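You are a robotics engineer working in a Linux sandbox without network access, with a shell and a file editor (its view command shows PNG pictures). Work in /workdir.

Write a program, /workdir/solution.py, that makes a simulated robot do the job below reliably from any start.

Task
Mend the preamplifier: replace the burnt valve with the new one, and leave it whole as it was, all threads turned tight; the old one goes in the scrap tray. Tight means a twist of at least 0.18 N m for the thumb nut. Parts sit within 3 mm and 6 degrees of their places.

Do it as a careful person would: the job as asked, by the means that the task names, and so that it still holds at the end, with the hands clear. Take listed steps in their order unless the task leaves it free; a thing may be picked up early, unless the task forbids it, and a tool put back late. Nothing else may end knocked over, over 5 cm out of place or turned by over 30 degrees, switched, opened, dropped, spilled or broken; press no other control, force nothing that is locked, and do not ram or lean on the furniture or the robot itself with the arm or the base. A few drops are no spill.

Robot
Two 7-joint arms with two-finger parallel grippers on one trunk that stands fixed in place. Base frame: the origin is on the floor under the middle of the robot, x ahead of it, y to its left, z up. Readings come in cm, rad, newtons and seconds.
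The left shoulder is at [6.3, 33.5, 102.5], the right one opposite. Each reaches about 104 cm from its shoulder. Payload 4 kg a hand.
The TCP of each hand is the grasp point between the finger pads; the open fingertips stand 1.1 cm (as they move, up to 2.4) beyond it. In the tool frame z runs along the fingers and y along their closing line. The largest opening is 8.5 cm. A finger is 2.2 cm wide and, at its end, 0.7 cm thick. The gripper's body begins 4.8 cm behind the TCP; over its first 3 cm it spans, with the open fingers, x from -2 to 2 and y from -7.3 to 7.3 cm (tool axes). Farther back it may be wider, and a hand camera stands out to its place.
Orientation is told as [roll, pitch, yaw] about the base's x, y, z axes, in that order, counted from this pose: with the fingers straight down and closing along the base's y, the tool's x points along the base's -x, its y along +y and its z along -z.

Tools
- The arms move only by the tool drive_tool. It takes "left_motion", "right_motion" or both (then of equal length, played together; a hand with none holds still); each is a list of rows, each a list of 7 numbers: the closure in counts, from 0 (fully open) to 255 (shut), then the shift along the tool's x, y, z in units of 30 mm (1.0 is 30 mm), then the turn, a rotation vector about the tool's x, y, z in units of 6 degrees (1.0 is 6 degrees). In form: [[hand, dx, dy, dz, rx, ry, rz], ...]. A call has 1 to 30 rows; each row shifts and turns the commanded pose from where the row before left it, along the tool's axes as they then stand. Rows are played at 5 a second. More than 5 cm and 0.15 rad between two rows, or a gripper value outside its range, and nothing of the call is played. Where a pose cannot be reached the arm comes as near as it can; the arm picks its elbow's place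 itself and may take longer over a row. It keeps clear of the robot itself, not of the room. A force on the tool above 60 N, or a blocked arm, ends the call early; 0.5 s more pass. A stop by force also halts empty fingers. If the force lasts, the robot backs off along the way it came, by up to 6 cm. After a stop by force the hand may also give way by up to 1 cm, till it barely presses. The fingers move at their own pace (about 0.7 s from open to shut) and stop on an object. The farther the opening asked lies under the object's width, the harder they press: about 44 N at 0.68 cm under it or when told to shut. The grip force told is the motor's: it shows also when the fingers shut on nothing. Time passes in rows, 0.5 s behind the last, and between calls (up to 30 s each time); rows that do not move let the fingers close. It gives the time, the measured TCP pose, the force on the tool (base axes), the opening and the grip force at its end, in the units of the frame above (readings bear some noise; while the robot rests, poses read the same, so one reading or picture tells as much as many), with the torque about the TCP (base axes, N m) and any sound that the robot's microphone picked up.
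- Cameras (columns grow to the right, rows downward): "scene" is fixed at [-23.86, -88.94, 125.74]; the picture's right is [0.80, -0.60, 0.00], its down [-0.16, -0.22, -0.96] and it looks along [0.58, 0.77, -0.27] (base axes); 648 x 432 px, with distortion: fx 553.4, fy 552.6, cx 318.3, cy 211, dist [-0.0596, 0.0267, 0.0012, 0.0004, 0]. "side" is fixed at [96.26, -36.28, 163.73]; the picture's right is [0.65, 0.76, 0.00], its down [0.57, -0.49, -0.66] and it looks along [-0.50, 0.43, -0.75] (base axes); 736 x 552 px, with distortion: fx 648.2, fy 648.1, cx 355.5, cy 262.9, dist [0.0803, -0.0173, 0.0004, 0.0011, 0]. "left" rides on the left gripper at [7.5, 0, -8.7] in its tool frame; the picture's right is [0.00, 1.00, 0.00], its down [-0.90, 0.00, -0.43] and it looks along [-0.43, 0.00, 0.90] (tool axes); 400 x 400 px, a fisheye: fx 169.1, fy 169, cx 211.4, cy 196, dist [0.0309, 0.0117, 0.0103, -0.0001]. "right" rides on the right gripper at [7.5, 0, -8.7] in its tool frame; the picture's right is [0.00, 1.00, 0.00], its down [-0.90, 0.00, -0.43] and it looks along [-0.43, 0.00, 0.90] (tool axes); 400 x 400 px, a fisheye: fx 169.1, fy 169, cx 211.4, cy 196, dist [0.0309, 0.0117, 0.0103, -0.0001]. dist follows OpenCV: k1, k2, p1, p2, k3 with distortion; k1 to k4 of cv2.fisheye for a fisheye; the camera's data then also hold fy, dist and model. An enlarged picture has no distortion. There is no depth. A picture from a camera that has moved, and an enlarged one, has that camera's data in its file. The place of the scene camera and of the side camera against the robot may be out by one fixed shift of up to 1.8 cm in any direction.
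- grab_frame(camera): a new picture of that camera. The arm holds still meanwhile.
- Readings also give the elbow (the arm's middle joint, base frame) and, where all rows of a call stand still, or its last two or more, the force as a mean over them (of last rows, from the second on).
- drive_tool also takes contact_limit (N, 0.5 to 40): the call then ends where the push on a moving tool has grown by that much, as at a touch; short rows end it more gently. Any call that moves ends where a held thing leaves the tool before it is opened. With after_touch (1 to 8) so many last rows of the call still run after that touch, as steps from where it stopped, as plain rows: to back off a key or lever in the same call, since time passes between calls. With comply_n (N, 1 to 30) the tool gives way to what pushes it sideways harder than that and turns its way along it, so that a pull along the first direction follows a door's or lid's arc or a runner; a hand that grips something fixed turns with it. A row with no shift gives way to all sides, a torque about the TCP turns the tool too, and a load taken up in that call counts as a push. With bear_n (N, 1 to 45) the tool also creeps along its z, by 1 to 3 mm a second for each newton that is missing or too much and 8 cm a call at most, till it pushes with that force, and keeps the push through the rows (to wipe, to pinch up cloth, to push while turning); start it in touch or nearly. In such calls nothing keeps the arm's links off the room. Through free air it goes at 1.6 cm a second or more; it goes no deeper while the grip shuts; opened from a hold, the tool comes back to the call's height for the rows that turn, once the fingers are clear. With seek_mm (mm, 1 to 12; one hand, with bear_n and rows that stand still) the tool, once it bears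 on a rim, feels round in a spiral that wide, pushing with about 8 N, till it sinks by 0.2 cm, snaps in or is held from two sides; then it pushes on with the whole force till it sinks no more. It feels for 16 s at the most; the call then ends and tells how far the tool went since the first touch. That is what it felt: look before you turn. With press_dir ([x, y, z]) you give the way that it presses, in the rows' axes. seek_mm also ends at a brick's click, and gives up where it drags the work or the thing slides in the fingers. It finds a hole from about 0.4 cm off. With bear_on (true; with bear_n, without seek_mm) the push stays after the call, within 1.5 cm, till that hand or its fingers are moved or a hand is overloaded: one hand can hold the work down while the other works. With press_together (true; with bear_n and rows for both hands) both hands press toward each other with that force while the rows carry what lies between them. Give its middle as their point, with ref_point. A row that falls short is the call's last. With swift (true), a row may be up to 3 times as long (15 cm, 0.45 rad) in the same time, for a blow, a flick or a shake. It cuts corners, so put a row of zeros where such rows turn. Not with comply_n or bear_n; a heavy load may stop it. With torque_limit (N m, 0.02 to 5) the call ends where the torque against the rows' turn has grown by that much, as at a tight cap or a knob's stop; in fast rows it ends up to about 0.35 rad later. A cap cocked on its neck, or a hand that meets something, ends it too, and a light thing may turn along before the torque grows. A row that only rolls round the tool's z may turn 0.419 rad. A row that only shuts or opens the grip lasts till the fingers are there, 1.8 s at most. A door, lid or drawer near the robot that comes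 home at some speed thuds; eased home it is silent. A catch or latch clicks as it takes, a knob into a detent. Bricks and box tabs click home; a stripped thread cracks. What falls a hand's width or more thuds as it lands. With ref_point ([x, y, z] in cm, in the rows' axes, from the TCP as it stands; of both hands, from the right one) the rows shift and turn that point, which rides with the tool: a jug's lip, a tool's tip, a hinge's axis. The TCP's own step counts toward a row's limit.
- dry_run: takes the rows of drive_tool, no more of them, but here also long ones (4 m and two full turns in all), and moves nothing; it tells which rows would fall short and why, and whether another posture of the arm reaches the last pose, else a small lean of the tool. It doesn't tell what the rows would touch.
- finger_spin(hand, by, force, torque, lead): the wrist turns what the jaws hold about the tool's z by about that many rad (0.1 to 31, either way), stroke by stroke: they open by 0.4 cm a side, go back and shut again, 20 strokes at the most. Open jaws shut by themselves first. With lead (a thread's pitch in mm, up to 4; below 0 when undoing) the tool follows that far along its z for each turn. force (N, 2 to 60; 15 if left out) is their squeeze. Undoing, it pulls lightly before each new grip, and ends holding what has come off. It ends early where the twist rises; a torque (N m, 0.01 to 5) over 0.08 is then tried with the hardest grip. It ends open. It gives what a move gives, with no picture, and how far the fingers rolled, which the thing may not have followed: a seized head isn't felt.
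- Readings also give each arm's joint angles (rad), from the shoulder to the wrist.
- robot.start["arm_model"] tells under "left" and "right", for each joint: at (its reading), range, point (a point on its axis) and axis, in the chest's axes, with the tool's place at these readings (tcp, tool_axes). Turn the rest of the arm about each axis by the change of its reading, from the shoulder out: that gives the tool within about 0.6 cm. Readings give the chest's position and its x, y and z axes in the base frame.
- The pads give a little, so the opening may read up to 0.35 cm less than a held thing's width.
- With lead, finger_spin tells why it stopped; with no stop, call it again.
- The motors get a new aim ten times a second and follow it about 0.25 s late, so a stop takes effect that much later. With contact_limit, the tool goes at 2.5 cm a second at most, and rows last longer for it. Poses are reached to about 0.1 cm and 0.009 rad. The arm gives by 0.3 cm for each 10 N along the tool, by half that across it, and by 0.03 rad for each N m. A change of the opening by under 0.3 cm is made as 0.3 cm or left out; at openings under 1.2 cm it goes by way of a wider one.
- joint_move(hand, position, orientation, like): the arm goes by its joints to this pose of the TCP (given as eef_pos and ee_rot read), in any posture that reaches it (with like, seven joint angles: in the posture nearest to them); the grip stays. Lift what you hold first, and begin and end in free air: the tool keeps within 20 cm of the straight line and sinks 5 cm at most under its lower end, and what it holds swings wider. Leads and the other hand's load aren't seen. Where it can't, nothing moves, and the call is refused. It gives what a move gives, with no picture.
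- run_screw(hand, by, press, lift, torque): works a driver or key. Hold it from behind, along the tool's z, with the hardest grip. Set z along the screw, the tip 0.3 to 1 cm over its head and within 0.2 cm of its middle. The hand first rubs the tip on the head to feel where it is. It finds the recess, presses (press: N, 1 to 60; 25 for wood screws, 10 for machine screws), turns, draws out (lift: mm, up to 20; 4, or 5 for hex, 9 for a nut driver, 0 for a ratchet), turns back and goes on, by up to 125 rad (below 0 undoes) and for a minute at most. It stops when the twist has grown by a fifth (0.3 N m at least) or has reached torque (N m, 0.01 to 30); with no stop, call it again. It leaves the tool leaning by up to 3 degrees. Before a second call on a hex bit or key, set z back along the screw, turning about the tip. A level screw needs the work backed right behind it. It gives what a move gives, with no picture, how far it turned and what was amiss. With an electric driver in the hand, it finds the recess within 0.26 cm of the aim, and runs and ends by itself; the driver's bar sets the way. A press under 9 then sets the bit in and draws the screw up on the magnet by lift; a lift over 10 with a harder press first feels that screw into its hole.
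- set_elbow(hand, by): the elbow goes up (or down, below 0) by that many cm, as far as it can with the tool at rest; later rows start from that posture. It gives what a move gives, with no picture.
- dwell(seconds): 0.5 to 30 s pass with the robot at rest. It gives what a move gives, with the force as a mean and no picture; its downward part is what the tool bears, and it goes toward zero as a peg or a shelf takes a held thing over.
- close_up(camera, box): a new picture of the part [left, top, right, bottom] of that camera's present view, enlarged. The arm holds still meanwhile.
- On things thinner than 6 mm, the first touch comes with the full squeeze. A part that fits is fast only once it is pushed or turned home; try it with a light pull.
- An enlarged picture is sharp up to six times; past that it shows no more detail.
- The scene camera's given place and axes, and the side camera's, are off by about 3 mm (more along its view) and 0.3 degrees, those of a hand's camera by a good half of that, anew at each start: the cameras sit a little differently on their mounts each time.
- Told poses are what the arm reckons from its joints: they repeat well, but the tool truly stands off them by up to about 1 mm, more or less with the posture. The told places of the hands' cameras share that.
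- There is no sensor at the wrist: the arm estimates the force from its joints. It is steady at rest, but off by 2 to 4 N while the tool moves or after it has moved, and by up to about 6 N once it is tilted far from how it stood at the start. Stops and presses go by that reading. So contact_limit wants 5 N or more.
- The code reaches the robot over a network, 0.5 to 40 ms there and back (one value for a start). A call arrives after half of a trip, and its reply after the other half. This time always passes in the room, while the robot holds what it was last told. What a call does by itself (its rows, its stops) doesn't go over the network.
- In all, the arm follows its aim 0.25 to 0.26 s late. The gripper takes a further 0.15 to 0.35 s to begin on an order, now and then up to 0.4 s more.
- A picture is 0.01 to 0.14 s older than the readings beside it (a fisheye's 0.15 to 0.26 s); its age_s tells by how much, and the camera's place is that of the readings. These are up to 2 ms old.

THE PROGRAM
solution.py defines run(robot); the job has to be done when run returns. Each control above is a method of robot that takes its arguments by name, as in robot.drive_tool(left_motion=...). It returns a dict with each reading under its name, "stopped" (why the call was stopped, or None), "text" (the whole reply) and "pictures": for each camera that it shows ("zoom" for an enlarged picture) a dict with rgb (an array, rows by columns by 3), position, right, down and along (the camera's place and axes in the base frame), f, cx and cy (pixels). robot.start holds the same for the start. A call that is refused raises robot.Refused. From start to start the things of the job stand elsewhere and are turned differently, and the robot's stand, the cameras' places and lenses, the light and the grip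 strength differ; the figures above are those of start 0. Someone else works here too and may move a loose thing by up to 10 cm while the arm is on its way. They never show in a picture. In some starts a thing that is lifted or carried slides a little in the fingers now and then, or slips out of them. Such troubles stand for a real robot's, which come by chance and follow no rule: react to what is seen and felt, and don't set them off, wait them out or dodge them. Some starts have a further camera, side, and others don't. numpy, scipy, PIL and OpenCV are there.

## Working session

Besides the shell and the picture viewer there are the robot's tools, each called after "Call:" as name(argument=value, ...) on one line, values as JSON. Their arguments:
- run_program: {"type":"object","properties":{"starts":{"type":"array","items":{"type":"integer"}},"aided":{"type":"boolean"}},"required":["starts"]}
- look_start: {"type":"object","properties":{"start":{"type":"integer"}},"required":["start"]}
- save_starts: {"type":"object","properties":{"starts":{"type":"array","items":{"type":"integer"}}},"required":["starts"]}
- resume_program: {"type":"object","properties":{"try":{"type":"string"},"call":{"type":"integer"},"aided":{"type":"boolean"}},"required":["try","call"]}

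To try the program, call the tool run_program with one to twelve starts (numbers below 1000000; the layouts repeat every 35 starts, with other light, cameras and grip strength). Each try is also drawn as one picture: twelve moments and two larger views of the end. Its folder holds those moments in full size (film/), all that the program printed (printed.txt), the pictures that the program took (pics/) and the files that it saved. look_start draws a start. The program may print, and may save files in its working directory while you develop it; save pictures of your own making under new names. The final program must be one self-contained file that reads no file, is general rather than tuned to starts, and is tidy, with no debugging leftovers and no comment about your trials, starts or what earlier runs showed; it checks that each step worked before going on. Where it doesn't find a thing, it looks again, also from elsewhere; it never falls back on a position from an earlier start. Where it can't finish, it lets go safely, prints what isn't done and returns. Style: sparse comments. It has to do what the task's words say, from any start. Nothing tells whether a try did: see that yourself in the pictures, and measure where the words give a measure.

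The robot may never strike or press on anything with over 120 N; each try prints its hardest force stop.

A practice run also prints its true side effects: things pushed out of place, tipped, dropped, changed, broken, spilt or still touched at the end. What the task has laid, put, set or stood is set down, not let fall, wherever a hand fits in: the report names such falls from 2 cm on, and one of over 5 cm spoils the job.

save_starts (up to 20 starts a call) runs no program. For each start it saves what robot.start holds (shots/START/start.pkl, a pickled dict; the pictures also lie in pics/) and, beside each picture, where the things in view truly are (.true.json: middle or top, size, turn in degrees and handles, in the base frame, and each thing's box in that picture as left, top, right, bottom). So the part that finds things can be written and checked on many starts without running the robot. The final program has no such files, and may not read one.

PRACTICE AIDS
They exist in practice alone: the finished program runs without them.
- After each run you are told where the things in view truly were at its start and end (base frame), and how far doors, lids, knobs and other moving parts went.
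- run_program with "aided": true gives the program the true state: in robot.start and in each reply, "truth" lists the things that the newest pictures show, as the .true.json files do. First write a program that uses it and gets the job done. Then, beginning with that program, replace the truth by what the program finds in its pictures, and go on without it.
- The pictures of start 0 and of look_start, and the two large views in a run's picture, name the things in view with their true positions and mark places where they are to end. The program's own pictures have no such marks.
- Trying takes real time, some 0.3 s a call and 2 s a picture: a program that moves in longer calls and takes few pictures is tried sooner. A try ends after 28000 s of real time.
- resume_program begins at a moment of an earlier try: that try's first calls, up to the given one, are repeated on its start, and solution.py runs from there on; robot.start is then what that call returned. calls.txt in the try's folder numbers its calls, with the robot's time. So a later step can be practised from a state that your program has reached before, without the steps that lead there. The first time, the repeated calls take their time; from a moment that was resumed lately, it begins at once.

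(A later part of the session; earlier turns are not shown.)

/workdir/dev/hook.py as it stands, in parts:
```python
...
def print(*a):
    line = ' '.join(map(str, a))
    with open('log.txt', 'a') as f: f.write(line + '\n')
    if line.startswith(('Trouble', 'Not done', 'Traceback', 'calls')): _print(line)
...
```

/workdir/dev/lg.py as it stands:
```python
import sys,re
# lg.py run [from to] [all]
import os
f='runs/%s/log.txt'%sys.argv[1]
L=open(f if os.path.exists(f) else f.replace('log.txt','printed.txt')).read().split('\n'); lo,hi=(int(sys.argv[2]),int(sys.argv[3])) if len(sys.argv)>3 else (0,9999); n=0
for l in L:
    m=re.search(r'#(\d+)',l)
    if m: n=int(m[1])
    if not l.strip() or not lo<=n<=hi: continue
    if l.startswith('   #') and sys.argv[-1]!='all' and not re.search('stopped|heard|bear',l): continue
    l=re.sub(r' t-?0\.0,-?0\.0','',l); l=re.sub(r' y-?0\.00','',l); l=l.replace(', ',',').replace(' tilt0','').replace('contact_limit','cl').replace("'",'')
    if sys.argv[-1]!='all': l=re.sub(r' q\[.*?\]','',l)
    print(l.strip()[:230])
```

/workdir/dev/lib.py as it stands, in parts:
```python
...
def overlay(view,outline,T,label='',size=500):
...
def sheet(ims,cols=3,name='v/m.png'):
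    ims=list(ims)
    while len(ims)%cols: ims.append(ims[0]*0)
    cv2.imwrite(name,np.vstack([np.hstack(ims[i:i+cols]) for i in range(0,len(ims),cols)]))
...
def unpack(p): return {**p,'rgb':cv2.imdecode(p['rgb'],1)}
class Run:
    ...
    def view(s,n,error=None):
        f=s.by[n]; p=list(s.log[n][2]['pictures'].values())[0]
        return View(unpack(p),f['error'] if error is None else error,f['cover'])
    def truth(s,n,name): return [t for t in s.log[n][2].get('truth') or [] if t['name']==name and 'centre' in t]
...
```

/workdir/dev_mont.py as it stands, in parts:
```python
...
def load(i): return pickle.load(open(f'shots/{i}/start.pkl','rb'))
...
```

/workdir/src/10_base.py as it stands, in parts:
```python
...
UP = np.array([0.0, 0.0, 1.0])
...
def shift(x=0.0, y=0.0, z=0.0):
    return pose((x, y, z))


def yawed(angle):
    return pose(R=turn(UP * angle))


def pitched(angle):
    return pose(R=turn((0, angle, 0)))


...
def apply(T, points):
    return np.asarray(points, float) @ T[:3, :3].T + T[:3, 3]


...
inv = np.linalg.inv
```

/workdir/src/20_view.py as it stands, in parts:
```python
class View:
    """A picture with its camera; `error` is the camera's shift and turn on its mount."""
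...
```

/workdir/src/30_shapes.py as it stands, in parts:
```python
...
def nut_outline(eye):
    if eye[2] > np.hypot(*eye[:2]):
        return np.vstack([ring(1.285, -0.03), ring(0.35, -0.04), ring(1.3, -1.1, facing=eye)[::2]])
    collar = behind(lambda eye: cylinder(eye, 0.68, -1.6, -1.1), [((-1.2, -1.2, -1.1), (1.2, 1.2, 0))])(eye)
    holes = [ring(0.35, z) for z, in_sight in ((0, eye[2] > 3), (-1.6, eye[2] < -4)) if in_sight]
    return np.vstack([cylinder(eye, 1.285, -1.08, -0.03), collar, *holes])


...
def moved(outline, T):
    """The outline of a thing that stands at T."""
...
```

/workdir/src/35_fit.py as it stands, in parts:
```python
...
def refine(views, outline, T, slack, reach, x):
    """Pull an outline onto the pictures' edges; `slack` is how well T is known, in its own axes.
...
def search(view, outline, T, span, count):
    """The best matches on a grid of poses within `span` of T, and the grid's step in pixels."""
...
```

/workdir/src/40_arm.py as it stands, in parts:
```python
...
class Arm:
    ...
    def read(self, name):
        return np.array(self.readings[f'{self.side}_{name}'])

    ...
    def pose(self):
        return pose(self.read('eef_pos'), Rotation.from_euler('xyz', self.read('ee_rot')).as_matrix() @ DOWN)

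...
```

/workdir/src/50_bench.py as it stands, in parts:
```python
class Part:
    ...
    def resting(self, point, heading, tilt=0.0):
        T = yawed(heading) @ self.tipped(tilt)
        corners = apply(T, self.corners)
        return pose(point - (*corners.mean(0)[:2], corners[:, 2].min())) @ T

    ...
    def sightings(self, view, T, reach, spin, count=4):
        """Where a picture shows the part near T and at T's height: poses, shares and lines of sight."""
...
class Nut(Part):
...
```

```bash
cd /workdir && python - <<'E'
exec(open('/workdir/dev/lib.py').read())
for name in ('036_start108','036_start123','036_start137'):
    r=Run(name); ch=r.truth(0,'preamplifier chassis')[0]
    A=shift(*ch['centre'][:2],76.9)@yawed(np.radians(ch['yaw']))@shift(y=-1.9); last=None
    for n in range(150,len(r.log)):
        t=[(np.round(apply(inv(A),t['centre']),1).tolist(),t['tilt']) for t in r.truth(n,'thumb nut')]
        if t!=last and len(t)==2: print(name,n,t); last=t
E
python dev/lg.py 036_start108 185 250 | cut -c1-220
```

```text
036_start108 150 [([-19.5, 1.1, 1.2], 90), ([8.2, 0.1, 13.7], 0)]
036_start108 176 [([-19.6, 1.1, 1.2], 90), ([8.2, 0.1, 13.7], 0)]
036_start108 177 [([-19.6, 1.1, 4.2], 90), ([8.2, 0.1, 13.7], 0)]
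036_start108 178 [([-19.5, 1.1, 17.3], 90), ([8.2, 0.1, 13.7], 0)]
036_start108 179 [([-19.6, 1.1, 17.4], 90), ([8.2, 0.1, 13.7], 0)]
036_start108 180 [([-19.7, 1.1, 18.2], 0), ([8.2, 0.1, 13.7], 0)]
036_start108 181 [([-19.7, 1.1, 18.1], 1), ([8.2, 0.1, 13.7], 0)]
036_start108 184 [([-19.7, 1.1, 3.4], 1), ([8.2, 0.1, 13.7], 0)]
036_start108 185 [([-19.5, 1.1, 2.3], 1), ([8.2, 0.1, 13.7], 0)]
036_start108 186 [([-19.5, 1.1, 2.4], 0), ([8.2, 0.1, 13.7], 0)]
036_start108 189 [([-19.5, 1.1, 2.3], 1), ([8.2, 0.1, 13.7], 0)]
036_start108 190 [([-19.4, 1.0, 2.3], 1), ([8.2, 0.1, 13.7], 0)]
036_start108 191 [([-19.5, 1.1, 2.3], 1), ([8.2, 0.1, 13.7], 0)]
036_start108 193 [([-19.5, 1.1, 1.0], 1), ([8.2, 0.1, 13.7], 0)]
036_start108 194 [([-19.5, 1.1, 0.8], 0), ([8.2, 0.1, 13.7], 0)]
036_start108 221 [([-19.5, 1.1, 0.8], 0), ([8.2, 0.1, 14.0], 0)]
036_start108 239 [([-19.5, 1.1, 0.8], 0), ([8.2, 0.1, 14.2], 0)]
036_start108 258 [([-19.5, 1.1, 0.8], 0), ([8.3, -0.0, 14.8], 0)]
036_start108 260 [([-19.5, 1.1, 0.8], 0), ([8.3, 0.1, 16.1], 0)]
036_start108 261 [([-19.5, 1.1, 0.8], 0), ([8.6, -0.0, 14.9], 26)]
036_start108 262 [([-19.5, 1.1, 0.8], 0), ([8.7, -0.0, 14.7], 39)]
036_start123 150 [([-19.4, 1.3, 0.8], 0), ([8.2, 0.0, 14.0], 0)]
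036_start123 168 [([-19.4, 1.3, 0.8], 0), ([8.2, -0.1, 14.2], 0)]
036_start123 185 [([-19.4, 1.3, 0.8], 0), ([8.2, -0.1, 14.9], 0)]
036_start123 186 [([-19.4, 1.3, 0.8], 0), ([8.2, -0.1, 14.8], 0)]
036_start123 187 [([-19.4, 1.3, 0.8], 0), ([8.2, -0.1, 16.0], 0)]
036_start123 188 [([-19.4, 1.3, 0.8], 0), ([8.1, -0.1, 17.0], 0)]
036_start123 190 [([-19.4, 1.3, 0.8], 0), ([14.5, -8.8, 0.5], 143)]
036_start137 150 [([-19.6, 1.6, 0.8], 0), ([8.2, -0.0, 13.7], 0)]
036_start137 151 [([-19.6, 1.6, 0.8], 0), ([8.2, -0.0, 14.0], 0)]
036_start137 167 [([-19.6, 1.6, 0.8], 0), ([8.2, -0.0, 14.2], 0)]
036_start137 186 [([-19.6, 1.6, 0.8], 0), ([8.3, -0.1, 14.8], 0)]
036_start137 188 [([-19.6, 1.6, 0.8], 0), ([8.3, -0.0, 16.1], 0)]
036_start137 189 [([-19.6, 1.6, 0.8], 0), ([8.2, -0.0, 17.0], 0)]
036_start137 190 [([-19.6, 1.6, 0.8], 0), ([17.4, -3.5, 0.8], 180)]
036_start137 219 [([-19.6, 1.6, 0.8], 0), ([17.3, -3.6, 0.8], 179)]
036_start137 220 [([-19.6, 1.6, 0.8], 0), ([17.3, -3.5, 3.9], 179)]
036_start137 221 [([-19.6, 1.6, 0.8], 0), ([17.4, -3.5, 17.2], 179)]
036_start137 222 [([-19.6, 1.6, 0.8], 0), ([16.8, -4.7, 17.7], 90)]
036_start137 223 [([-19.6, 1.6, 0.8], 0), ([16.8, -4.6, 17.8], 90)]
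036_start137 226 [([-19.6, 1.6, 0.8], 0), ([17.1, -4.6, 2.9], 90)]
036_start137 227 [([-19.6, 1.6, 0.8], 0), ([16.9, -4.7, 2.9], 90)]
036_start137 228 [([-19.6, 1.6, 0.8], 0), ([17.0, -4.6, 2.9], 90)]
036_start137 230 [([-19.6, 1.6, 0.8], 0), ([17.0, -4.6, 2.8], 90)]
036_start137 231 [([-19.6, 1.6, 0.8], 0), ([17.0, -4.7, 2.8], 90)]
036_start137 232 [([-19.6, 1.6, 0.8], 0), ([17.0, -4.7, 2.9], 90)]
036_start137 233 [([-19.6, 1.6, 0.8], 0), ([17.0, -4.7, 2.7], 90)]
036_start137 234 [([-19.6, 1.6, 0.8], 0), ([17.0, -4.7, 1.4], 90)]
036_start137 235 [([-19.6, 1.6, 0.8], 0), ([17.0, -4.7, 1.2], 90)]
036_start137 264 [([-19.6, 1.6, 0.8], 0), ([16.8, -4.7, 1.2], 90)]
036_start137 265 [([-19.6, 1.6, 0.8], 0), ([16.8, -4.7, 4.2], 90)]
036_start137 266 [([-19.6, 1.6, 0.8], 0), ([16.7, -4.7, 17.4], 90)]
036_start137 267 [([-19.6, 1.6, 0.8], 0), ([16.8, -4.7, 17.2], 87)]
036_start137 268 [([-19.6, 1.6, 0.8], 0), ([16.9, -4.7, 17.2], 87)]
036_start137 271 [([-19.6, 1.6, 0.8], 0), ([17.0, -4.6, 2.6], 89)]
036_start137 272 [([-19.6, 1.6, 0.8], 0), ([16.9, -4.6, 2.6], 89)]
036_start137 275 [([-19.6, 1.6, 0.8], 0), ([16.9, -4.7, 2.7], 90)]
036_start137 276 [([-19.6, 1.6, 0.8], 0), ([16.9, -4.6, 2.7], 89)]
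036_start137 277 [([-19.6, 1.6, 0.8], 0), ([17.0, -4.7, 2.6], 89)]
036_start137 278 [([-19.6, 1.6, 0.8], 0), ([16.9, -4.7, 2.6], 89)]
036_start137 279 [([-19.6, 1.6, 0.8], 0), ([16.9, -4.7, 1.2], 89)]
036_start137 280 [([-19.6, 1.6, 0.8], 0), ([16.9, -4.7, 1.2], 90)]
036_start137 328 [([-19.6, 1.6, 0.8], 0), ([16.8, -4.6, 1.2], 90)]
036_start137 329 [([-19.6, 1.6, 0.8], 0), ([16.9, -4.6, 4.2], 90)]
036_start137 330 [([-19.6, 1.6, 0.8], 0), ([16.9, -4.7, 17.4], 90)]
036_start137 331 [([-19.6, 1.6, 0.8], 0), ([16.5, -5.1, 17.6], 138)]
036_start137 332 [([-19.6, 1.6, 0.8], 0), ([16.6, -5.1, 17.6], 137)]
036_start137 335 [([-19.6, 1.6, 0.8], 0), ([16.7, -5.0, 3.2], 137)]
036_start137 336 [([-19.6, 1.6, 0.8], 0), ([16.7, -5.0, 3.3], 137)]
036_start137 339 [([-19.6, 1.6, 0.8], 0), ([16.8, -5.0, 3.1], 135)]
036_start137 341 [([-19.6, 1.6, 0.8], 0), ([16.8, -5.0, 1.4], 135)]
036_start137 342 [([-19.6, 1.6, 0.8], 0), ([17.2, -4.2, 0.8], 180)]
036_start137 359 [([-19.6, 1.6, 0.8], 0), ([17.4, 2.2, 0.8], 180)]
036_start137 394 [([-19.6, 1.6, 0.8], 0), ([17.2, 2.2, 0.8], 180)]
036_start137 395 [([-19.6, 1.6, 0.8], 0), ([17.2, 2.2, 3.8], 180)]
036_start137 396 [([-19.6, 1.6, 0.8], 0), ([17.3, 2.2, 17.2], 180)]
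036_start137 397 [([-19.6, 1.6, 0.8], 0), ([16.8, -4.7, 17.7], 90)]
036_start137 398 [([-19.6, 1.6, 0.8], 0), ([16.9, -4.7, 17.6], 90)]
036_start137 399 [([-19.6, 1.6, 0.8], 0), ([16.8, -4.6, 17.6], 90)]
036_start137 401 [([-19.6, 1.6, 0.8], 0), ([16.8, -4.6, 2.8], 89)]
036_start137 402 [([-19.6, 1.6, 0.8], 0), ([17.0, -4.5, 2.8], 89)]
036_start137 405 [([-19.6, 1.6, 0.8], 0), ([17.0, -4.6, 2.8], 88)]
036_start137 406 [([-19.6, 1.6, 0.8], 0), ([16.9, -4.6, 2.9], 88)]
036_start137 408 [([-19.6, 1.6, 0.8], 0), ([17.0, -4.5, 2.8], 88)]
036_start137 409 [([-19.6, 1.6, 0.8], 0), ([17.0, -4.5, 1.4], 88)]
036_start137 410 [([-19.6, 1.6, 0.8], 0), ([17.0, -4.7, 1.2], 90)]
036_start137 440 [([-19.6, 1.6, 0.8], 0), ([16.8, -4.7, 1.3], 90)]
036_start137 441 [([-19.6, 1.6, 0.8], 0), ([16.9, -4.7, 4.3], 90)]
036_start137 442 [([-19.6, 1.6, 0.8], 0), ([24.1, -9.5, 0.1], 39)]
fit #188 sight_load [70.32,-31.98,80.07] y-44.40 t-0.7,1.2 share [0.83,0.78,0.78] moved [-0.01,-0.01,-0.08] t1.3,-0.0 | thumb nut err[0.12,0.12,-0.03]
#193 r drive n11 {cl: 6.0} p[69.04,-30.96,78.87] w2.40 F[1.1,1.4,-0.4] stopped=stopped in row 9 (right hand): the force on the tool changed by as much as was asked; the commanded pose now lies on the rows line,as far alo
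fit #203 nut_sightings:hunt [70.37,-31.99,78.61] share [0.94,0.94,0.36] moved [-0.14,-0.13,0.14] | thumb nut err[0.17,0.11,0.11]
fit #203 nut_sightings:hunt [70.39,-32.08,78.53] y-58.93 share [0.44,0.38,0.38] moved [-0.73,-0.22,0.01] y-58.93 | thumb nut err[0.19,0.02,0.03]
fit #203 nut_sightings:hunt [70.59,-32.27,78.19] y-52.23 share [0.35,0.3,0.28] moved [-0.82,-0.41,0.08] y-52.23 | thumb nut err[0.39,-0.17,-0.31]
fit #203 nut_sightings:hunt [70.36,-31.98,77.08] share [0.62,0.61,0.29] moved [-0.16,-0.11,0.22] | thumb nut err[0.16,0.12,-1.42]
fit #204 sight:hunt [70.38,-32.0,78.69] share [0.96,0.96,0.38] moved [0.0,-0.0,0.22] | thumb nut err[0.18,0.1,0.19]
Done: take off the left nut.
fit #209 sight:locate [49.98,-50.89,91.31] y-104.60 share [0.9,0.9,0.2] moved [0.01,-0.01,-0.1] | thumb nut err[0.08,0.11,-0.09]
fit #214 sight:locate [49.98,-50.9,91.48] y-104.60 share [0.81,0.81,0.25] moved [0.01,0.0,0.06] | thumb nut err[0.08,0.1,0.08]
LOC #214 right nut True [49.99,-50.89,91.41] y-104.60 by [-0.01,-0.0,0.0] thumb nut err[0.09,0.11,0.01]
fit #228 sight:locate [49.97,-50.89,91.63] y-104.60 share [0.91,0.91,0.2] moved [0.0,-0.01,-0.02] | thumb nut err[0.07,0.11,-0.07]
fit #232 sight:locate [49.96,-50.87,91.68] y-104.60 share [0.8,0.8,0.25] moved [-0.01,-0.02,0.04] | thumb nut err[0.06,0.13,-0.02]
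LOC #232 right nut True [49.96,-50.88,91.64] y-104.60 by [-0.03,0.01,0.0] thumb nut err[0.06,0.12,-0.06]
fit #247 sight:locate [49.97,-50.88,91.87] y-104.60 share [0.91,0.88,0.21] moved [-0.01,0.01,-0.0] | thumb nut err[0.07,0.12,-0.03]
```

```bash
cd /workdir && cat > dev/drops.py <<'E'
exec(open('/workdir/dev/lib.py').read())
import re
for d in sorted(sum([glob.glob('runs/'+g) for g in sys.argv[1:]],[])):
    r=Run(d[5:]); ch=[t for n in range(len(r.log)) for t in r.truth(n,'preamplifier chassis')]
    if not ch: continue
    ch=ch[0]; A=shift(*ch['centre'][:2],76.9)@yawed(np.radians(ch['yaw']))@shift(y=-1.9); n=0; inj=False
    for l in open(d+'/log.txt'):
        m=re.search(r'#(\d+)',l)
        if m: n=int(m[1])
        if 'INJECTED' in l: inj=True
        if 'left the fingers' in l:
            if 'nut' in l:
                m=n+1
                while m<len(r.log)-1 and r.log[m][0] not in('grab_frame','close_up'): m+=1
                k=r.log[n][1]; h='left' if 'left_motion' in k else 'right'
                print(d[5:],n,'inj' if inj else 'REAL','hand',np.round(apply(inv(A),r.log[n][2][h+'_eef_pos'])).tolist(),l[13:18],[(np.round(apply(inv(A),t['centre']),1).tolist(),t['tilt']) for t in r.truth(m,'thumb nut')])
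            inj=False
E
python dev/drops.py '021*' '030*' '035*' '036*' | sed 's/, /,/g'; python dev/lg.py 036_start123 188 232 | cut -c1-170 | head -40; python dev/lg.py 036_start137 442 480 | cut -c1-170 | head -30
```

```text
021_start11 640 REAL hand [-29.0,1.0,6.0] right [([-8.2,-0.0,13.7],0),([-28.2,0.2,0.8],0)]
021_start13 160 REAL hand [-8.0,0.0,20.0] right [([-19.4,1.1,0.8],0),([-5.4,2.1,14.1],90)]
021_start8 556 REAL hand [-19.0,1.0,19.0] left  [([-18.5,0.9,0.8],0),([8.2,-0.1,13.7],0)]
021_start8 581 REAL hand [-18.0,1.0,15.0] left  [([-18.4,0.9,0.8],0),([8.2,-0.1,13.7],0)]
021_start9 190 REAL hand [-18.0,1.0,19.0] right [([-19.3,1.1,0.8],0),([-13.7,-2.3,0.8],180)]
030_start34 523 REAL hand [-20.0,1.0,17.0] left  [([-15.8,-1.6,0.8],180),([16.7,-4.7,0.8],0)]
030_start34 644 REAL hand [-19.0,1.0,15.0] left  [([-21.4,0.4,0.8],0),([16.7,-4.7,0.8],0)]
030_start4 528 REAL hand [-29.0,-1.0,12.0] left  [([-28.6,-1.9,0.8],0),([16.9,-4.4,0.8],0)]
035_start13 92 inj hand [-10.0,0.0,19.0] left  [([-26.0,1.4,1.2],90),([8.2,-0.0,13.7],0)]
035_start21 614 inj hand [-8.0,0.0,19.0] left  [([-14.1,0.4,0.8],0),([17.1,-4.3,0.8],0)]
035_start23 664 inj hand [-12.0,-1.0,19.0] left  [([-14.1,-0.8,0.8],0),([17.1,-4.5,0.8],0)]
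035_start28 116 inj hand [-16.0,1.0,19.0] left  [([-15.5,0.7,0.8],0),([8.3,0.1,13.7],0)]
036_start108 87 inj hand [-20.0,1.0,19.0] left  [([-21.4,6.7,0.8],180),([8.2,0.1,13.7],0)]
036_start108 262 REAL hand [8.0,-0.0,19.0] right [([-19.5,1.1,0.8],0),([8.7,-0.0,14.7],39)]
036_start119 598 inj hand [-8.0,0.0,19.0] left  [([-18.1,0.3,0.8],180),([17.1,-4.3,0.8],0)]
036_start119 817 REAL hand [-19.0,1.0,17.0] left  [([-18.5,1.8,0.8],180),([17.1,-4.3,0.8],0)]
036_start120 162 inj hand [11.0,-1.0,18.0] right [([-19.5,1.2,0.8],0),([13.5,-1.4,0.8],180)]
036_start120 329 REAL hand [18.0,-4.0,11.0] right [([-19.5,1.2,0.8],0),([18.9,-4.4,0.8],0)]
036_start120 838 inj hand [-19.0,1.0,19.0] left  [([-19.5,1.3,0.8],0),([17.1,-4.3,0.8],0)]
036_start123 190 inj hand [16.0,-4.0,18.0] right [([-19.4,1.3,0.8],0),([14.5,-8.8,0.5],143)]
036_start124 192 inj hand [15.0,-3.0,18.0] right [([-19.6,1.4,0.8],0),([14.9,-3.2,0.8],0)]
036_start124 580 REAL hand [-19.0,1.0,14.0] left  [([-19.4,1.6,0.8],0),([17.2,-4.4,0.8],0)]
036_start127 541 inj hand [-10.0,0.0,19.0] left  [([-27.1,1.5,0.8],180),([17.0,-4.3,0.8],0)]
036_start127 841 inj hand [10.0,-1.0,19.0] right [([-8.1,0.1,13.7],0),([16.1,-2.0,0.8],180)]
036_start130 160 inj hand [17.0,-4.0,19.0] right [([-19.5,1.0,0.8],0),([16.7,-4.2,0.8],0)]
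036_start133 115 inj hand [-16.0,1.0,19.0] left  [([-15.4,0.6,0.8],0),([8.3,0.1,13.7],0)]
036_start133 220 inj hand [17.0,-4.0,19.0] right [([-19.7,1.1,0.8],0),([17.1,-4.3,0.8],0)]
036_start137 190 inj hand [14.0,-3.0,19.0] right [([-19.6,1.6,0.8],0),([17.4,-3.5,0.8],180)]
036_start137 442 REAL hand [17.0,-5.0,15.0] right [([-19.6,1.6,0.8],0),([24.1,-9.5,0.1],39)]
036_start138 114 inj hand [-14.0,1.0,19.0] left  [([-13.4,0.7,0.8],0),([8.2,0.1,13.7],0)]
Trouble INJECTED right nut at [16.3 -4.1 18.6]
#190 l drive n27  p[63.95,-1.19,95.4] w0.00 F[1.3,0.9,1.3] stopped=injected drop
Trouble: the right nut left the fingers.
fit #203 nut_sightings:hunt [63.42,-7.57,78.43] share [0.3,0.28,0.3] moved [-1.1,-1.61,0.03] | scrap tray err[-2.88,4.43,-1.47]
fit #203 nut_sightings:hunt [63.01,-7.5,78.43] y24.81 share [0.38,0.33,0.33] moved [-2.13,-1.53,-0.03] y24.81 | scrap tray err[-3.29,4.5,-1.47]
fit #203 nut_sightings:hunt [63.31,-7.95,77.98] y-1.78 share [0.53,0.47,0.38] moved [-2.11,-1.99,-0.07] y-1.78 | scrap tray err[-2.99,4.05,-1.92]
fit #203 nut_sightings:hunt [63.39,-7.53,76.77] share [0.32,0.31,0.29] moved [-1.14,-1.57,-0.03] | scrap tray err[-2.91,4.47,-3.13]
fit #207 nut_sightings:hunt [59.4,0.73,77.89] share [0.62,0.55,0.55] moved [0.04,-0.12,0.39] | thumb nut err[0.2,-0.07,-1.11] tilt143
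fit #207 nut_sightings:hunt [59.14,0.76,77.7] y-2.01 share [0.68,0.57,0.5] moved [-0.84,-0.1,0.14] y-2.01 | thumb nut err[-0.06,-0.04,-1.3] tilt143
fit #207 nut_sightings:hunt [61.04,2.86,77.15] y-0.57 share [0.5,0.46,0.37] moved [0.78,2.0,-0.0] y-0.57 | thumb nut err[1.84,2.06,-1.85] tilt143
fit #207 nut_sightings:hunt [58.94,0.77,75.92] share [0.6,0.52,0.43] moved [-0.43,-0.09,0.02] | thumb nut err[-0.26,-0.03,-3.08] tilt143
fit #211 nut_sightings:hunt [69.31,-7.67,78.41] share [0.3,0.26,0.25] moved [0.53,-1.65,0.01] | scrap tray err[3.01,4.33,-1.49]
fit #211 nut_sightings:hunt [69.9,-8.03,78.46] y-0.39 share [0.32,0.31,0.26] moved [0.51,-2.01,0.0] y-0.39 | scrap tray err[3.6,3.97,-1.44]
fit #211 nut_sightings:hunt [67.68,-5.66,78.01] y89.38 share [0.57,0.56,0.55] moved [-2.0,0.36,-0.04] y89.38 | scrap tray err[1.38,6.34,-1.89]
fit #211 nut_sightings:hunt [69.5,-7.06,76.81] share [0.29,0.27,0.26] moved [0.73,-1.04,0.01] | scrap tray err[3.2,4.94,-3.09]
fit #219 nut_sightings:hunt [63.46,-7.61,81.38] share [0.3,0.27,0.27] moved [0.69,-1.18,-0.02] | scrap tray err[-2.84,4.39,1.48]
fit #219 nut_sightings:hunt [63.43,-7.91,81.48] y-35.94 share [0.32,0.29,0.3] moved [0.05,-1.47,0.02] y-35.94 | scrap tray err[-2.87,4.09,1.58]
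fit #219 nut_sightings:hunt [64.27,-8.06,80.99] y-0.07 share [0.61,0.51,0.46] moved [0.6,-1.62,-0.06] y-0.07 | scrap tray err[-2.03,3.94,1.09]
fit #219 nut_sightings:hunt [63.84,-7.13,79.76] share [0.34,0.28,0.27] moved [1.07,-0.7,-0.04] | scrap tray err[-2.46,4.87,-0.14]
fit #224 nut_sightings:hunt [59.45,0.78,77.91] share [0.63,0.56,0.39] moved [0.08,-0.32,0.41] | thumb nut err[0.25,-0.02,-1.09] tilt143
fit #224 nut_sightings:hunt [59.2,0.79,77.74] y1.74 share [0.63,0.54,0.53] moved [-0.78,-0.32,0.18] y1.74 | thumb nut err[0.0,-0.01,-1.26] tilt143
fit #224 nut_sightings:hunt [59.73,0.8,77.1] y2.43 share [0.46,0.44,0.42] moved [-0.54,-0.31,-0.05] y2.43 | thumb nut err[0.53,-0.0,-1.9] tilt143
fit #224 nut_sightings:hunt [58.98,0.8,75.95] share [0.58,0.53,0.45] moved [-0.39,-0.31,0.05] | thumb nut err[-0.22,-0.0,-3.05] tilt143
fit #228 nut_sightings:hunt [69.32,-7.69,78.42] share [0.33,0.32,0.27] moved [0.79,-1.68,0.02] | scrap tray err[3.02,4.31,-1.48]
fit #228 nut_sightings:hunt [69.88,-8.03,78.46] y-1.56 share [0.33,0.31,0.25] moved [0.74,-2.02,0.0] y-1.56 | scrap tray err[3.58,3.97,-1.44]
fit #228 nut_sightings:hunt [68.19,-5.29,78.0] y88.88 share [0.4,0.36,0.35] moved [-1.24,0.73,-0.05] y88.88 | scrap tray err[1.89,6.71,-1.9]
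fit #228 nut_sightings:hunt [69.48,-7.07,76.79] share [0.29,0.26,0.26] moved [0.95,-1.06,-0.01] | scrap tray err[3.18,4.93,-3.11]
#442 r drive n7  p[35.2,-5.74,91.82] w0.00 F[0.7,1.4,1.8] stopped=stopped in row 5 (right hand): the held thing left the tool; the commanded pose is now the measured one
Trouble: the right nut left the fingers.
fit #453 nut_sightings:hunt [35.66,-11.57,81.61] share [0.37,0.29,0.28] moved [0.54,-1.09,0.05] | scrap tray err[-2.94,4.63,1.71]
fit #453 nut_sightings:hunt [35.41,-11.46,81.63] y31.43 share [0.35,0.33,0.29] moved [-0.32,-0.98,0.02] y31.43 | thumb nut err[4.61,1.64,2.93] tilt39
fit #453 nut_sightings:hunt [35.99,-11.95,81.26] y-0.09 share [0.58,0.55,0.5] moved [-0.03,-1.47,0.05] y-0.09 | scrap tray err[-2.61,4.25,1.36]
fit #453 nut_sightings:hunt [35.59,-11.26,79.96] share [0.34,0.31,0.28] moved [0.48,-0.78,0.0] | thumb nut err[4.79,1.84,1.26] tilt39
fit #457 nut_sightings:hunt [41.52,-11.61,78.6] share [0.45,0.42,0.37] moved [0.65,-1.58,0.04] | scrap tray err[2.92,4.59,-1.3]
fit #457 nut_sightings:hunt [42.07,-11.87,78.65] y-20.90 share [0.44,0.42,0.39] moved [0.58,-1.84,0.04] y-20.90 | scrap tray err[3.47,4.33,-1.25]
fit #457 nut_sightings:hunt [42.93,-12.01,78.19] y-0.46 share [0.53,0.5,0.46] moved [1.16,-1.98,-0.02] y-0.46 | scrap tray err[4.33,4.19,-1.71]
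fit #457 nut_sightings:hunt [41.5,-11.65,76.96] share [0.41,0.36,0.37] moved [0.62,-1.62,-0.0] | scrap tray err[2.9,4.55,-2.94]
fit #461 nut_sightings:hunt [41.55,-11.6,78.56] share [0.4,0.35,0.31] moved [-1.32,-1.05,0.0] | scrap tray err[2.95,4.6,-1.34]
fit #461 nut_sightings:hunt [41.7,-11.89,78.69] y-25.11 share [0.35,0.32,0.31] moved [-1.78,-1.34,0.07] y-25.11 | scrap tray err[3.1,4.31,-1.21]
fit #461 nut_sightings:hunt [43.9,-12.29,78.19] y-0.56 share [0.4,0.4,0.35] moved [0.13,-1.75,-0.02] y-0.56 | scrap tray err[5.3,3.91,-1.71]
fit #461 nut_sightings:hunt [41.39,-11.62,76.99] share [0.43,0.39,0.37] moved [-1.48,-1.07,0.03] | scrap tray err[2.79,4.58,-2.91]
fit #469 nut_sightings:hunt [35.65,-11.59,78.6] share [0.38,0.37,0.36] moved [-0.97,-1.59,0.04] | thumb nut err[4.85,1.51,-0.1] tilt39
fit #469 nut_sightings:hunt [35.85,-11.87,78.65] y-28.02 share [0.41,0.39,0.38] moved [-1.38,-1.88,0.04] y-28.02 | thumb nut err[5.05,1.23,-0.05] tilt39
fit #469 nut_sightings:hunt [35.54,-11.98,78.21] y-2.96 share [0.47,0.42,0.44] moved [-1.99,-1.98,-0.0] y-2.96 | thumb nut err[4.74,1.12,-0.49] tilt39
fit #469 nut_sightings:hunt [35.9,-11.5,76.99] share [0.33,0.33,0.34] moved [-0.73,-1.51,0.03] | thumb nut err[5.1,1.6,-1.71] tilt39
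fit #474 nut_sightings:hunt [41.43,-11.61,78.53] share [0.4,0.38,0.38] moved [0.81,-1.58,-0.03] | scrap tray err[2.83,4.59,-1.37]
fit #474 nut_sightings:hunt [42.06,-11.86,78.61] y-21.36 share [0.44,0.39,0.37] moved [0.83,-1.83,-0.01] y-21.36 | scrap tray err[3.46,4.34,-1.29]
fit #474 nut_sightings:hunt [40.84,-11.53,78.18] y-90.49 share [0.54,0.39,0.4] moved [-0.68,-1.5,-0.03] y-90.49 | scrap tray err[2.24,4.67,-1.72]
fit #474 nut_sightings:hunt [41.48,-11.6,76.97] share [0.42,0.37,0.35] moved [0.86,-1.57,0.01] | scrap tray err[2.88,4.6,-2.93]
fit #478 nut_sightings:hunt [41.53,-11.6,81.61] share [0.36,0.31,0.3] moved [-1.09,-1.06,0.05] | scrap tray err[2.93,4.6,1.71]
fit #478 nut_sightings:hunt [41.78,-11.61,81.62] y1.07 share [0.39,0.33,0.33] moved [-1.45,-1.06,0.01] y1.07 | scrap tray err[3.18,4.59,1.72]
fit #478 nut_sightings:hunt [43.63,-12.5,81.24] y0.76 share [0.53,0.38,0.35] moved [0.11,-1.95,0.03] y0.76 | scrap tray err[5.03,3.7,1.34]
fit #478 nut_sightings:hunt [41.55,-11.89,79.92] share [0.36,0.34,0.33] moved [-1.07,-1.34,-0.03] | scrap tray err[2.95,4.31,0.02]
```

```bash
cd /workdir && python dev/lg.py 036_start137 236 345 | grep -vE "scrap tray err" | cut -c1-190 | grep -E "LOC|nut_sight|sight:" | head -50; python dev/lg.py 036_start108 262 300 | cut -c1-170 | head -16
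```

```text
fit #245 nut_sightings:hunt [35.6,-5.78,78.52] share [0.51,0.44,0.42] moved [-0.31,0.04,-0.03] | thumb nut err[0.0,0.22,-1.28] tilt90
fit #245 nut_sightings:hunt [35.54,-5.79,78.59] y-8.35 share [0.49,0.42,0.35] moved [-0.98,0.03,-0.03] y-8.35 | thumb nut err[-0.06,0.21,-1.21] tilt90
fit #245 nut_sightings:hunt [36.41,-5.8,78.15] y-0.68 share [0.94,0.42,0.39] moved [-0.4,0.01,-0.06] y-0.68 | thumb nut err[0.81,0.2,-1.65] tilt90
fit #245 nut_sightings:hunt [35.65,-5.78,76.95] share [0.43,0.43,0.42] moved [-0.26,0.03,-0.01] | thumb nut err[0.05,0.22,-2.85] tilt90
fit #246 sight:hunt [36.41,-5.81,78.17] y-0.76 share [0.96,0.96,0.51] moved [-0.0,-0.01,-0.04] y-0.07 | thumb nut err[0.81,0.19,-1.63] tilt90
fit #251 sight:locate [36.35,-5.72,78.18] y-0.84 share [0.92,0.91,0.44] moved [-0.06,0.1,-0.03] y-0.08 | thumb nut err[0.75,0.28,-1.62] tilt90
fit #256 sight:locate [36.39,-5.74,78.18] y-0.27 share [0.78,0.78,0.39] moved [0.04,-0.03,-0.03] y0.57 | thumb nut err[0.79,0.26,-1.62] tilt90
LOC #256 right nut True [36.36,-5.74,78.21] y-0.27 t57.3,-0.3 by [-0.05,0.07,0.0] thumb nut err[0.76,0.26,-1.59]
fit #289 nut_sightings:hunt [36.02,-4.98,78.57] share [0.44,0.42,0.39] moved [0.11,0.64,0.01] | thumb nut err[0.42,0.92,-1.23] tilt90
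fit #289 nut_sightings:hunt [35.35,-5.22,78.63] y60.69 share [0.45,0.37,0.35] moved [-1.18,0.39,0.01] y60.69 | thumb nut err[-0.25,0.68,-1.17] tilt90
fit #289 nut_sightings:hunt [35.95,-5.74,78.33] y-31.65 share [0.63,0.51,0.42] moved [-0.86,-0.13,0.12] y-31.65 | thumb nut err[0.35,0.16,-1.47] tilt90
fit #289 nut_sightings:hunt [35.22,-6.21,77.05] share [0.4,0.4,0.38] moved [-0.69,-0.6,0.09] | thumb nut err[-0.38,-0.31,-2.75] tilt90
fit #294 nut_sightings:hunt [35.45,-11.41,81.56] y37.92 share [0.38,0.36,0.33] moved [-0.28,-1.05,-0.06] y37.92 | thumb nut err[-0.15,-5.51,1.76] tilt90
fit #294 nut_sightings:hunt [35.82,-11.38,80.01] share [0.36,0.34,0.33] moved [0.7,-1.02,0.05] | thumb nut err[0.22,-5.48,0.21] tilt90
fit #307 nut_sightings:hunt [36.03,-4.94,78.66] share [0.45,0.45,0.41] moved [0.37,0.67,0.1] | thumb nut err[0.43,0.96,-1.14] tilt90
fit #307 nut_sightings:hunt [35.4,-5.2,78.61] y41.01 share [0.43,0.42,0.41] moved [-0.88,0.41,-0.0] y41.01 | thumb nut err[-0.2,0.7,-1.19] tilt90
fit #307 nut_sightings:hunt [35.85,-5.89,78.38] y-31.17 share [0.76,0.51,0.38] moved [-0.71,-0.28,0.17] y-31.17 | thumb nut err[0.25,0.01,-1.42] tilt90
fit #307 nut_sightings:hunt [35.23,-5.58,76.93] share [0.43,0.39,0.38] moved [-0.43,0.03,-0.03] | thumb nut err[-0.37,0.32,-2.87] tilt90
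fit #308 sight:hunt [35.85,-5.9,78.36] y-31.26 share [0.77,0.77,0.62] moved [-0.0,0.0,0.15] y-0.09 | thumb nut err[0.25,0.0,-1.44] tilt90
fit #314 sight:locate [35.79,-5.93,78.21] y-31.27 share [0.72,0.72,0.48] moved [-0.03,-0.06,-0.0] | thumb nut err[0.19,-0.03,-1.59] tilt90
fit #319 sight:locate [35.9,-5.93,78.18] y-31.19 share [0.62,0.57,0.43] moved [0.09,0.06,-0.03] y0.07 | thumb nut err[0.3,-0.03,-1.62] tilt90
LOC #319 right nut True [35.82,-5.88,78.21] y-31.19 t49.0,-29.7 by [-0.02,0.02,0.0] thumb nut err[0.22,0.02,-1.59]
#262 r drive n1  p[49.75,-51.03,95.43] w0.00 F[-0.4,-1.2,-2.8] stopped=stopped in row 1 (right hand): the held thing left the tool; the commanded pose is now the measured
Trouble: the right nut left the fingers.
fit #268 fit_amplifier [55.81,-45.01,76.86] y-134.46 share [0.79,0.79,0.41] moved [-0.06,0.01,-0.0] y0.14 | inA [-0.21,0.0,-0.04] y0.54
fit #269 sight:hunt [49.28,-51.41,91.4] y-134.46 share [0.34,0.27,0.27] moved [0.94,-0.18,-0.01] | thumb nut err[-0.22,-0.11,-1.8] tilt39
fit #277 nut_sightings:hunt [49.53,-51.28,92.65] share [0.58,0.42,0.4] moved [-0.47,-0.39,-0.21] | thumb nut err[0.03,0.02,-0.55] tilt39
fit #277 nut_sightings:hunt [49.27,-51.47,92.83] y55.26 share [0.56,0.54,0.51] moved [-1.34,-0.58,-0.09] y55.26 | thumb nut err[-0.23,-0.17,-0.37] tilt39
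fit #277 nut_sightings:hunt [49.91,-50.99,92.38] y40.31 share [0.46,0.42,0.41] moved [-0.98,-0.1,-0.14] y40.31 | thumb nut err[0.41,0.31,-0.82] tilt39
fit #277 nut_sightings:hunt [49.53,-51.3,91.35] share [0.53,0.38,0.39] moved [-0.46,-0.41,0.08] | thumb nut err[0.03,0.0,-1.85] tilt39
fit #281 nut_sightings:hunt [48.78,-56.79,78.4] share [0.21,0.21,0.18] moved [-0.72,-0.78,-0.06] | valve err[0.88,5.31,-6.4]
fit #281 nut_sightings:hunt [49.5,-53.99,78.62] y-59.88 share [0.2,0.2,0.18] moved [-0.61,2.03,0.1] y-59.88 | valve err[1.6,8.11,-6.18]
fit #281 nut_sightings:hunt [48.68,-54.8,78.08] y-139.25 share [0.34,0.1,0.07] moved [-1.72,1.22,-0.04] y-139.25 | valve err[0.78,7.3,-6.72]
fit #281 nut_sightings:hunt [48.7,-56.73,76.86] share [0.16,0.16,0.15] moved [-0.8,-0.72,-0.0] | valve err[0.8,5.37,-7.94]
fit #285 nut_sightings:hunt [64.94,-61.32,85.43] share [0.48,0.45,0.39] moved [1.63,-1.51,-0.03] | valve err[17.04,0.78,0.63]
fit #285 nut_sightings:hunt [65.04,-60.99,85.56] y98.60 share [0.42,0.43,0.42] moved [1.11,-1.18,0.03] y98.60 | valve err[17.14,1.11,0.76]
fit #285 nut_sightings:hunt [65.14,-61.49,85.02] y-45.23 share [0.38,0.35,0.31] moved [0.92,-1.68,-0.09] y-45.23 | valve err[17.24,0.61,0.22]
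fit #285 nut_sightings:hunt [64.43,-61.76,83.86] share [0.4,0.35,0.34] moved [1.12,-1.95,-0.01] | valve err[16.53,0.34,-0.94]
```

```bash
cd /workdir && cat > dev/t24.py <<'E'
# close looks for nuts, with the truth
exec(open('/workdir/dev/lib.py').read())
cases=[]
for d in sorted(sum([glob.glob('runs/'+g) for g in ('030*','035*','036*')],[])):
    r=Run(d[5:]); seen=set(); cnt={}
    for f in r.fits:
        if f['who'].startswith('nut_sightings') and f['n'] not in seen:
            seen.add(f['n']); n=f['n']; spot=f['T'][:3,3]-1.6*UP
            ts=[t for t in r.truth(n,'thumb nut') if np.hypot(*(t['centre']-spot)[:2])<2.5]
            key=tuple(np.round(spot[:2]/2))+(ts[0]['tilt'] if ts else -1,); cnt[key]=cnt.get(key,0)+1
            if cnt[key]<=2: cases.append((d[5:],n,spot,ts[0] if ts else None,r.log[n][2]['pictures']['zoom'],f['error'],f['cover']))
pickle.dump(cases,open('dev/nutcases.pkl','wb')); print(len(cases),sum(c[3] is not None for c in cases))
ims=[]
for name,n,spot,t,p,err,cover in cases:
    if t and 3<t['tilt']<177: ims.append(overlay(View(unpack(p),err,cover),None,None,'%s %d t%d'%(name[:3]+name[9:],n,t['tilt']),250))
print(len(ims)); sheet(ims[:30],6)
E
python dev/t24.py
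```

```text
210 72
28
```

View /workdir/v/m.png

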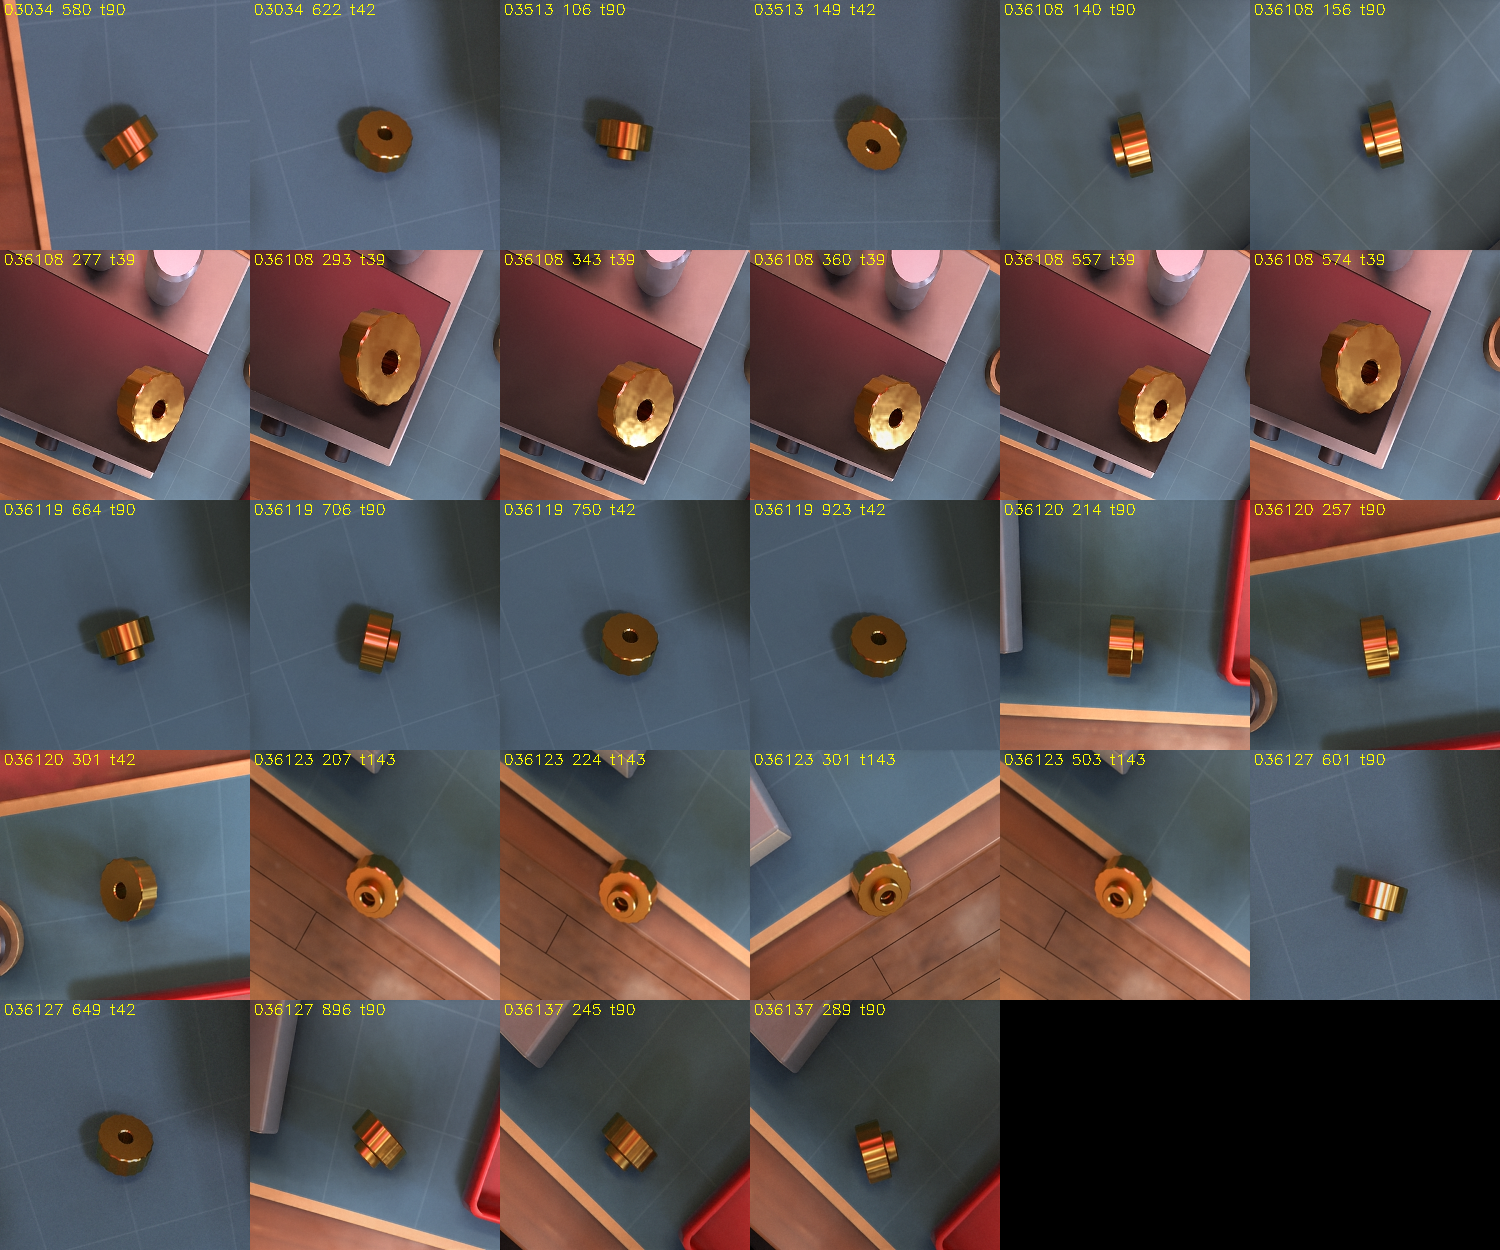

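```bash
cd /workdir && cat > dev/t25.py <<'E'
exec(open('/workdir/dev/lib.py').read())
from multiprocessing import Pool
cases=pickle.load(open('dev/nutcases.pkl','rb'))
nut=Nut('left',0,())
def attitudes():
    for tilt in np.linspace(0,np.pi,8):
        for heading in np.linspace(0,2*np.pi,int(1+12*np.sin(tilt)),endpoint=False): yield yawed(heading)@pitched(tilt)
def fits(view,spot):
    coarse=[next(nut.sightings(view,nut.resting(spot,0,tilt),2.0,np.pi*(0<tilt<np.pi),6)) for tilt in nut.tilts]
    coarse.sort(key=lambda s:-s[1]); found=[]; mids=[]
    for T,share,_ in coarse:
        m=apply(T,-0.6*UP)
        if all(np.hypot(*(m-o)[:2])>0.5 for o in mids) and len(mids)<2: mids.append(m)
    def fit(T,slack,reach):
        frame=pose(apply(T,-0.6*UP))
        F,share=refine([view],moved(nut_outline,inv(frame)@T),frame,np.array(slack),reach,np.zeros(6))
        T=F@inv(frame)@T
        return T,share
    for T in [c[0] for c in coarse]+[pose(m)@R@shift(z=0.6) for m in mids for R in attitudes()]:
        T,share=fit(T,(0.5,0.5,0.5,0.2,0.2,0.2),12.0)
        found.append((share,T))
    found.sort(key=lambda f:-f[0]); out=[]
    for _,T in found[:12]:
        T,share=fit(T,(0.5,0.5,1.0,0.2,0.2,0.2),6.0); out.append((share,T,len(nut_outline(apply(inv(T),view.eye)))))
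    return sorted(out,key=lambda f:-f[0]*f[2]**.5),coarse
def one(c):
    name,n,spot,t,p,err,cover=c; v=View(unpack(p),err,cover); t0=time.time(); out,coarse=fits(v,spot); return out,coarse,time.time()-t0
if __name__=='__main__':
    with Pool(8) as P: res=P.map(one,cases)
    pickle.dump(res,open('dev/nutres.pkl','wb')); ims=[]; neg=[]
    for c,(out,coarse,dt) in zip(cases,res):
        name,n,spot,t,p,err,cover=c; share,T,k=out[0]; tilt=np.degrees(np.arccos(T[2,2]))
        if t:
            alt=[o for o in out if o[1][:3,2]@T[:3,2]<0.9]
            e=apply(T,-0.8*UP)-t['centre']; bad=abs(tilt-t['tilt'])>8 or share<0.8 or abs(e[2])>0.6
            if bad: print(name,n,'true',t['tilt'],'got %.0f share %.2f n%d'%(tilt,share,k),'err',np.round(e,1),'alt',['%.0f %.2f n%d'%(np.degrees(np.arccos(a[1][2,2])),a[0],a[2]) for a in alt[:1]],'%.1fs'%dt)
            if 3<t['tilt']<177 or bad: ims.append(overlay(View(unpack(p),err,cover),nut_outline,T,'%s %d %.2f'%(name[:3]+name[9:],n,share),250))
        else: neg.append((round(share,2),k,name,n))
    print('neg',sorted(neg)[::-1][:12]); sheet(ims[:36],6)
E
nproc; OMP_NUM_THREADS=1 OPENBLAS_NUM_THREADS=1 timeout 560 python dev/t25.py
```

```text
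2
035_start21 628 true 0 got 11 share 0.90 n72 err [ 0.1 -0.1  0.3] alt ['176 0.55 n116'] 9.3s
035_start23 643 true 0 got 12 share 0.91 n72 err [-0.1  0.1  0.4] alt ['178 0.62 n92'] 7.5s
035_start23 674 true 0 got 11 share 0.98 n72 err [-0.2 -0.   0.1] alt ['179 0.69 n91'] 9.9s
035_start28 126 true 0 got 11 share 0.91 n72 err [-0.   0.1  0.4] alt ['178 0.61 n105'] 7.1s
036_start108 293 true 39 got 42 share 0.70 n73 err [-0.4 -0.6 -0.1] alt ['24 0.58 n72'] 7.8s
036_start108 343 true 39 got 43 share 0.71 n72 err [-0.6 -0.5 -0.2] alt ['121 0.49 n142'] 10.5s
036_start108 574 true 39 got 36 share 0.73 n72 err [-0.4 -0.5 -0. ] alt ['94 0.70 n72'] 11.4s
036_start108 607 true 0 got 10 share 0.95 n70 err [ 0.2  0.1 -0. ] alt ['178 0.62 n114'] 8.1s
036_start119 796 true 0 got 10 share 0.94 n72 err [-0.1 -0.1  0.3] alt ['177 0.59 n115'] 8.6s
036_start119 967 true 0 got 12 share 0.95 n72 err [ 0.1 -0.   0.4] alt ['178 0.60 n99'] 6.2s
036_start120 340 true 0 got 176 share 0.65 n131 err [-0.  -0.1  0.7] alt ['4 0.88 n69'] 10.4s
036_start123 265 true 0 got 13 share 0.97 n71 err [0.  0.1 0.3] alt ['176 0.70 n91'] 7.2s
036_start123 301 true 143 got 171 share 0.69 n139 err [-0.3  0.1 -0.3] alt ['87 0.61 n103'] 9.2s
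036_start123 410 true 0 got 9 share 0.98 n70 err [-0.1 -0.1  0.3] alt ['177 0.65 n98'] 7.7s
036_start127 943 true 0 got 10 share 0.90 n72 err [ 0.1 -0.2  0.3] alt ['176 0.54 n118'] 8.5s
neg [(np.float64(0.75), 99, '030_start17', 610), (np.float64(0.74), 108, '036_start137', 954), (np.float64(0.73), 108, '036_start137', 1096), (np.float64(0.73), 106, '036_start137', 492), (np.float64(0.72), 121, '036_start137', 495), (np.float64(0.72), 81, '030_start17', 633), (np.float64(0.71), 101, '036_start108', 325), (np.float64(0.7), 108, '036_start108', 380), (np.float64(0.7), 106, '036_start137', 632), (np.float64(0.69), 123, '036_start137', 958), (np.float64(0.69), 109, '036_start137', 1338), (np.float64(0.69), 109, '036_start108', 392)]
```

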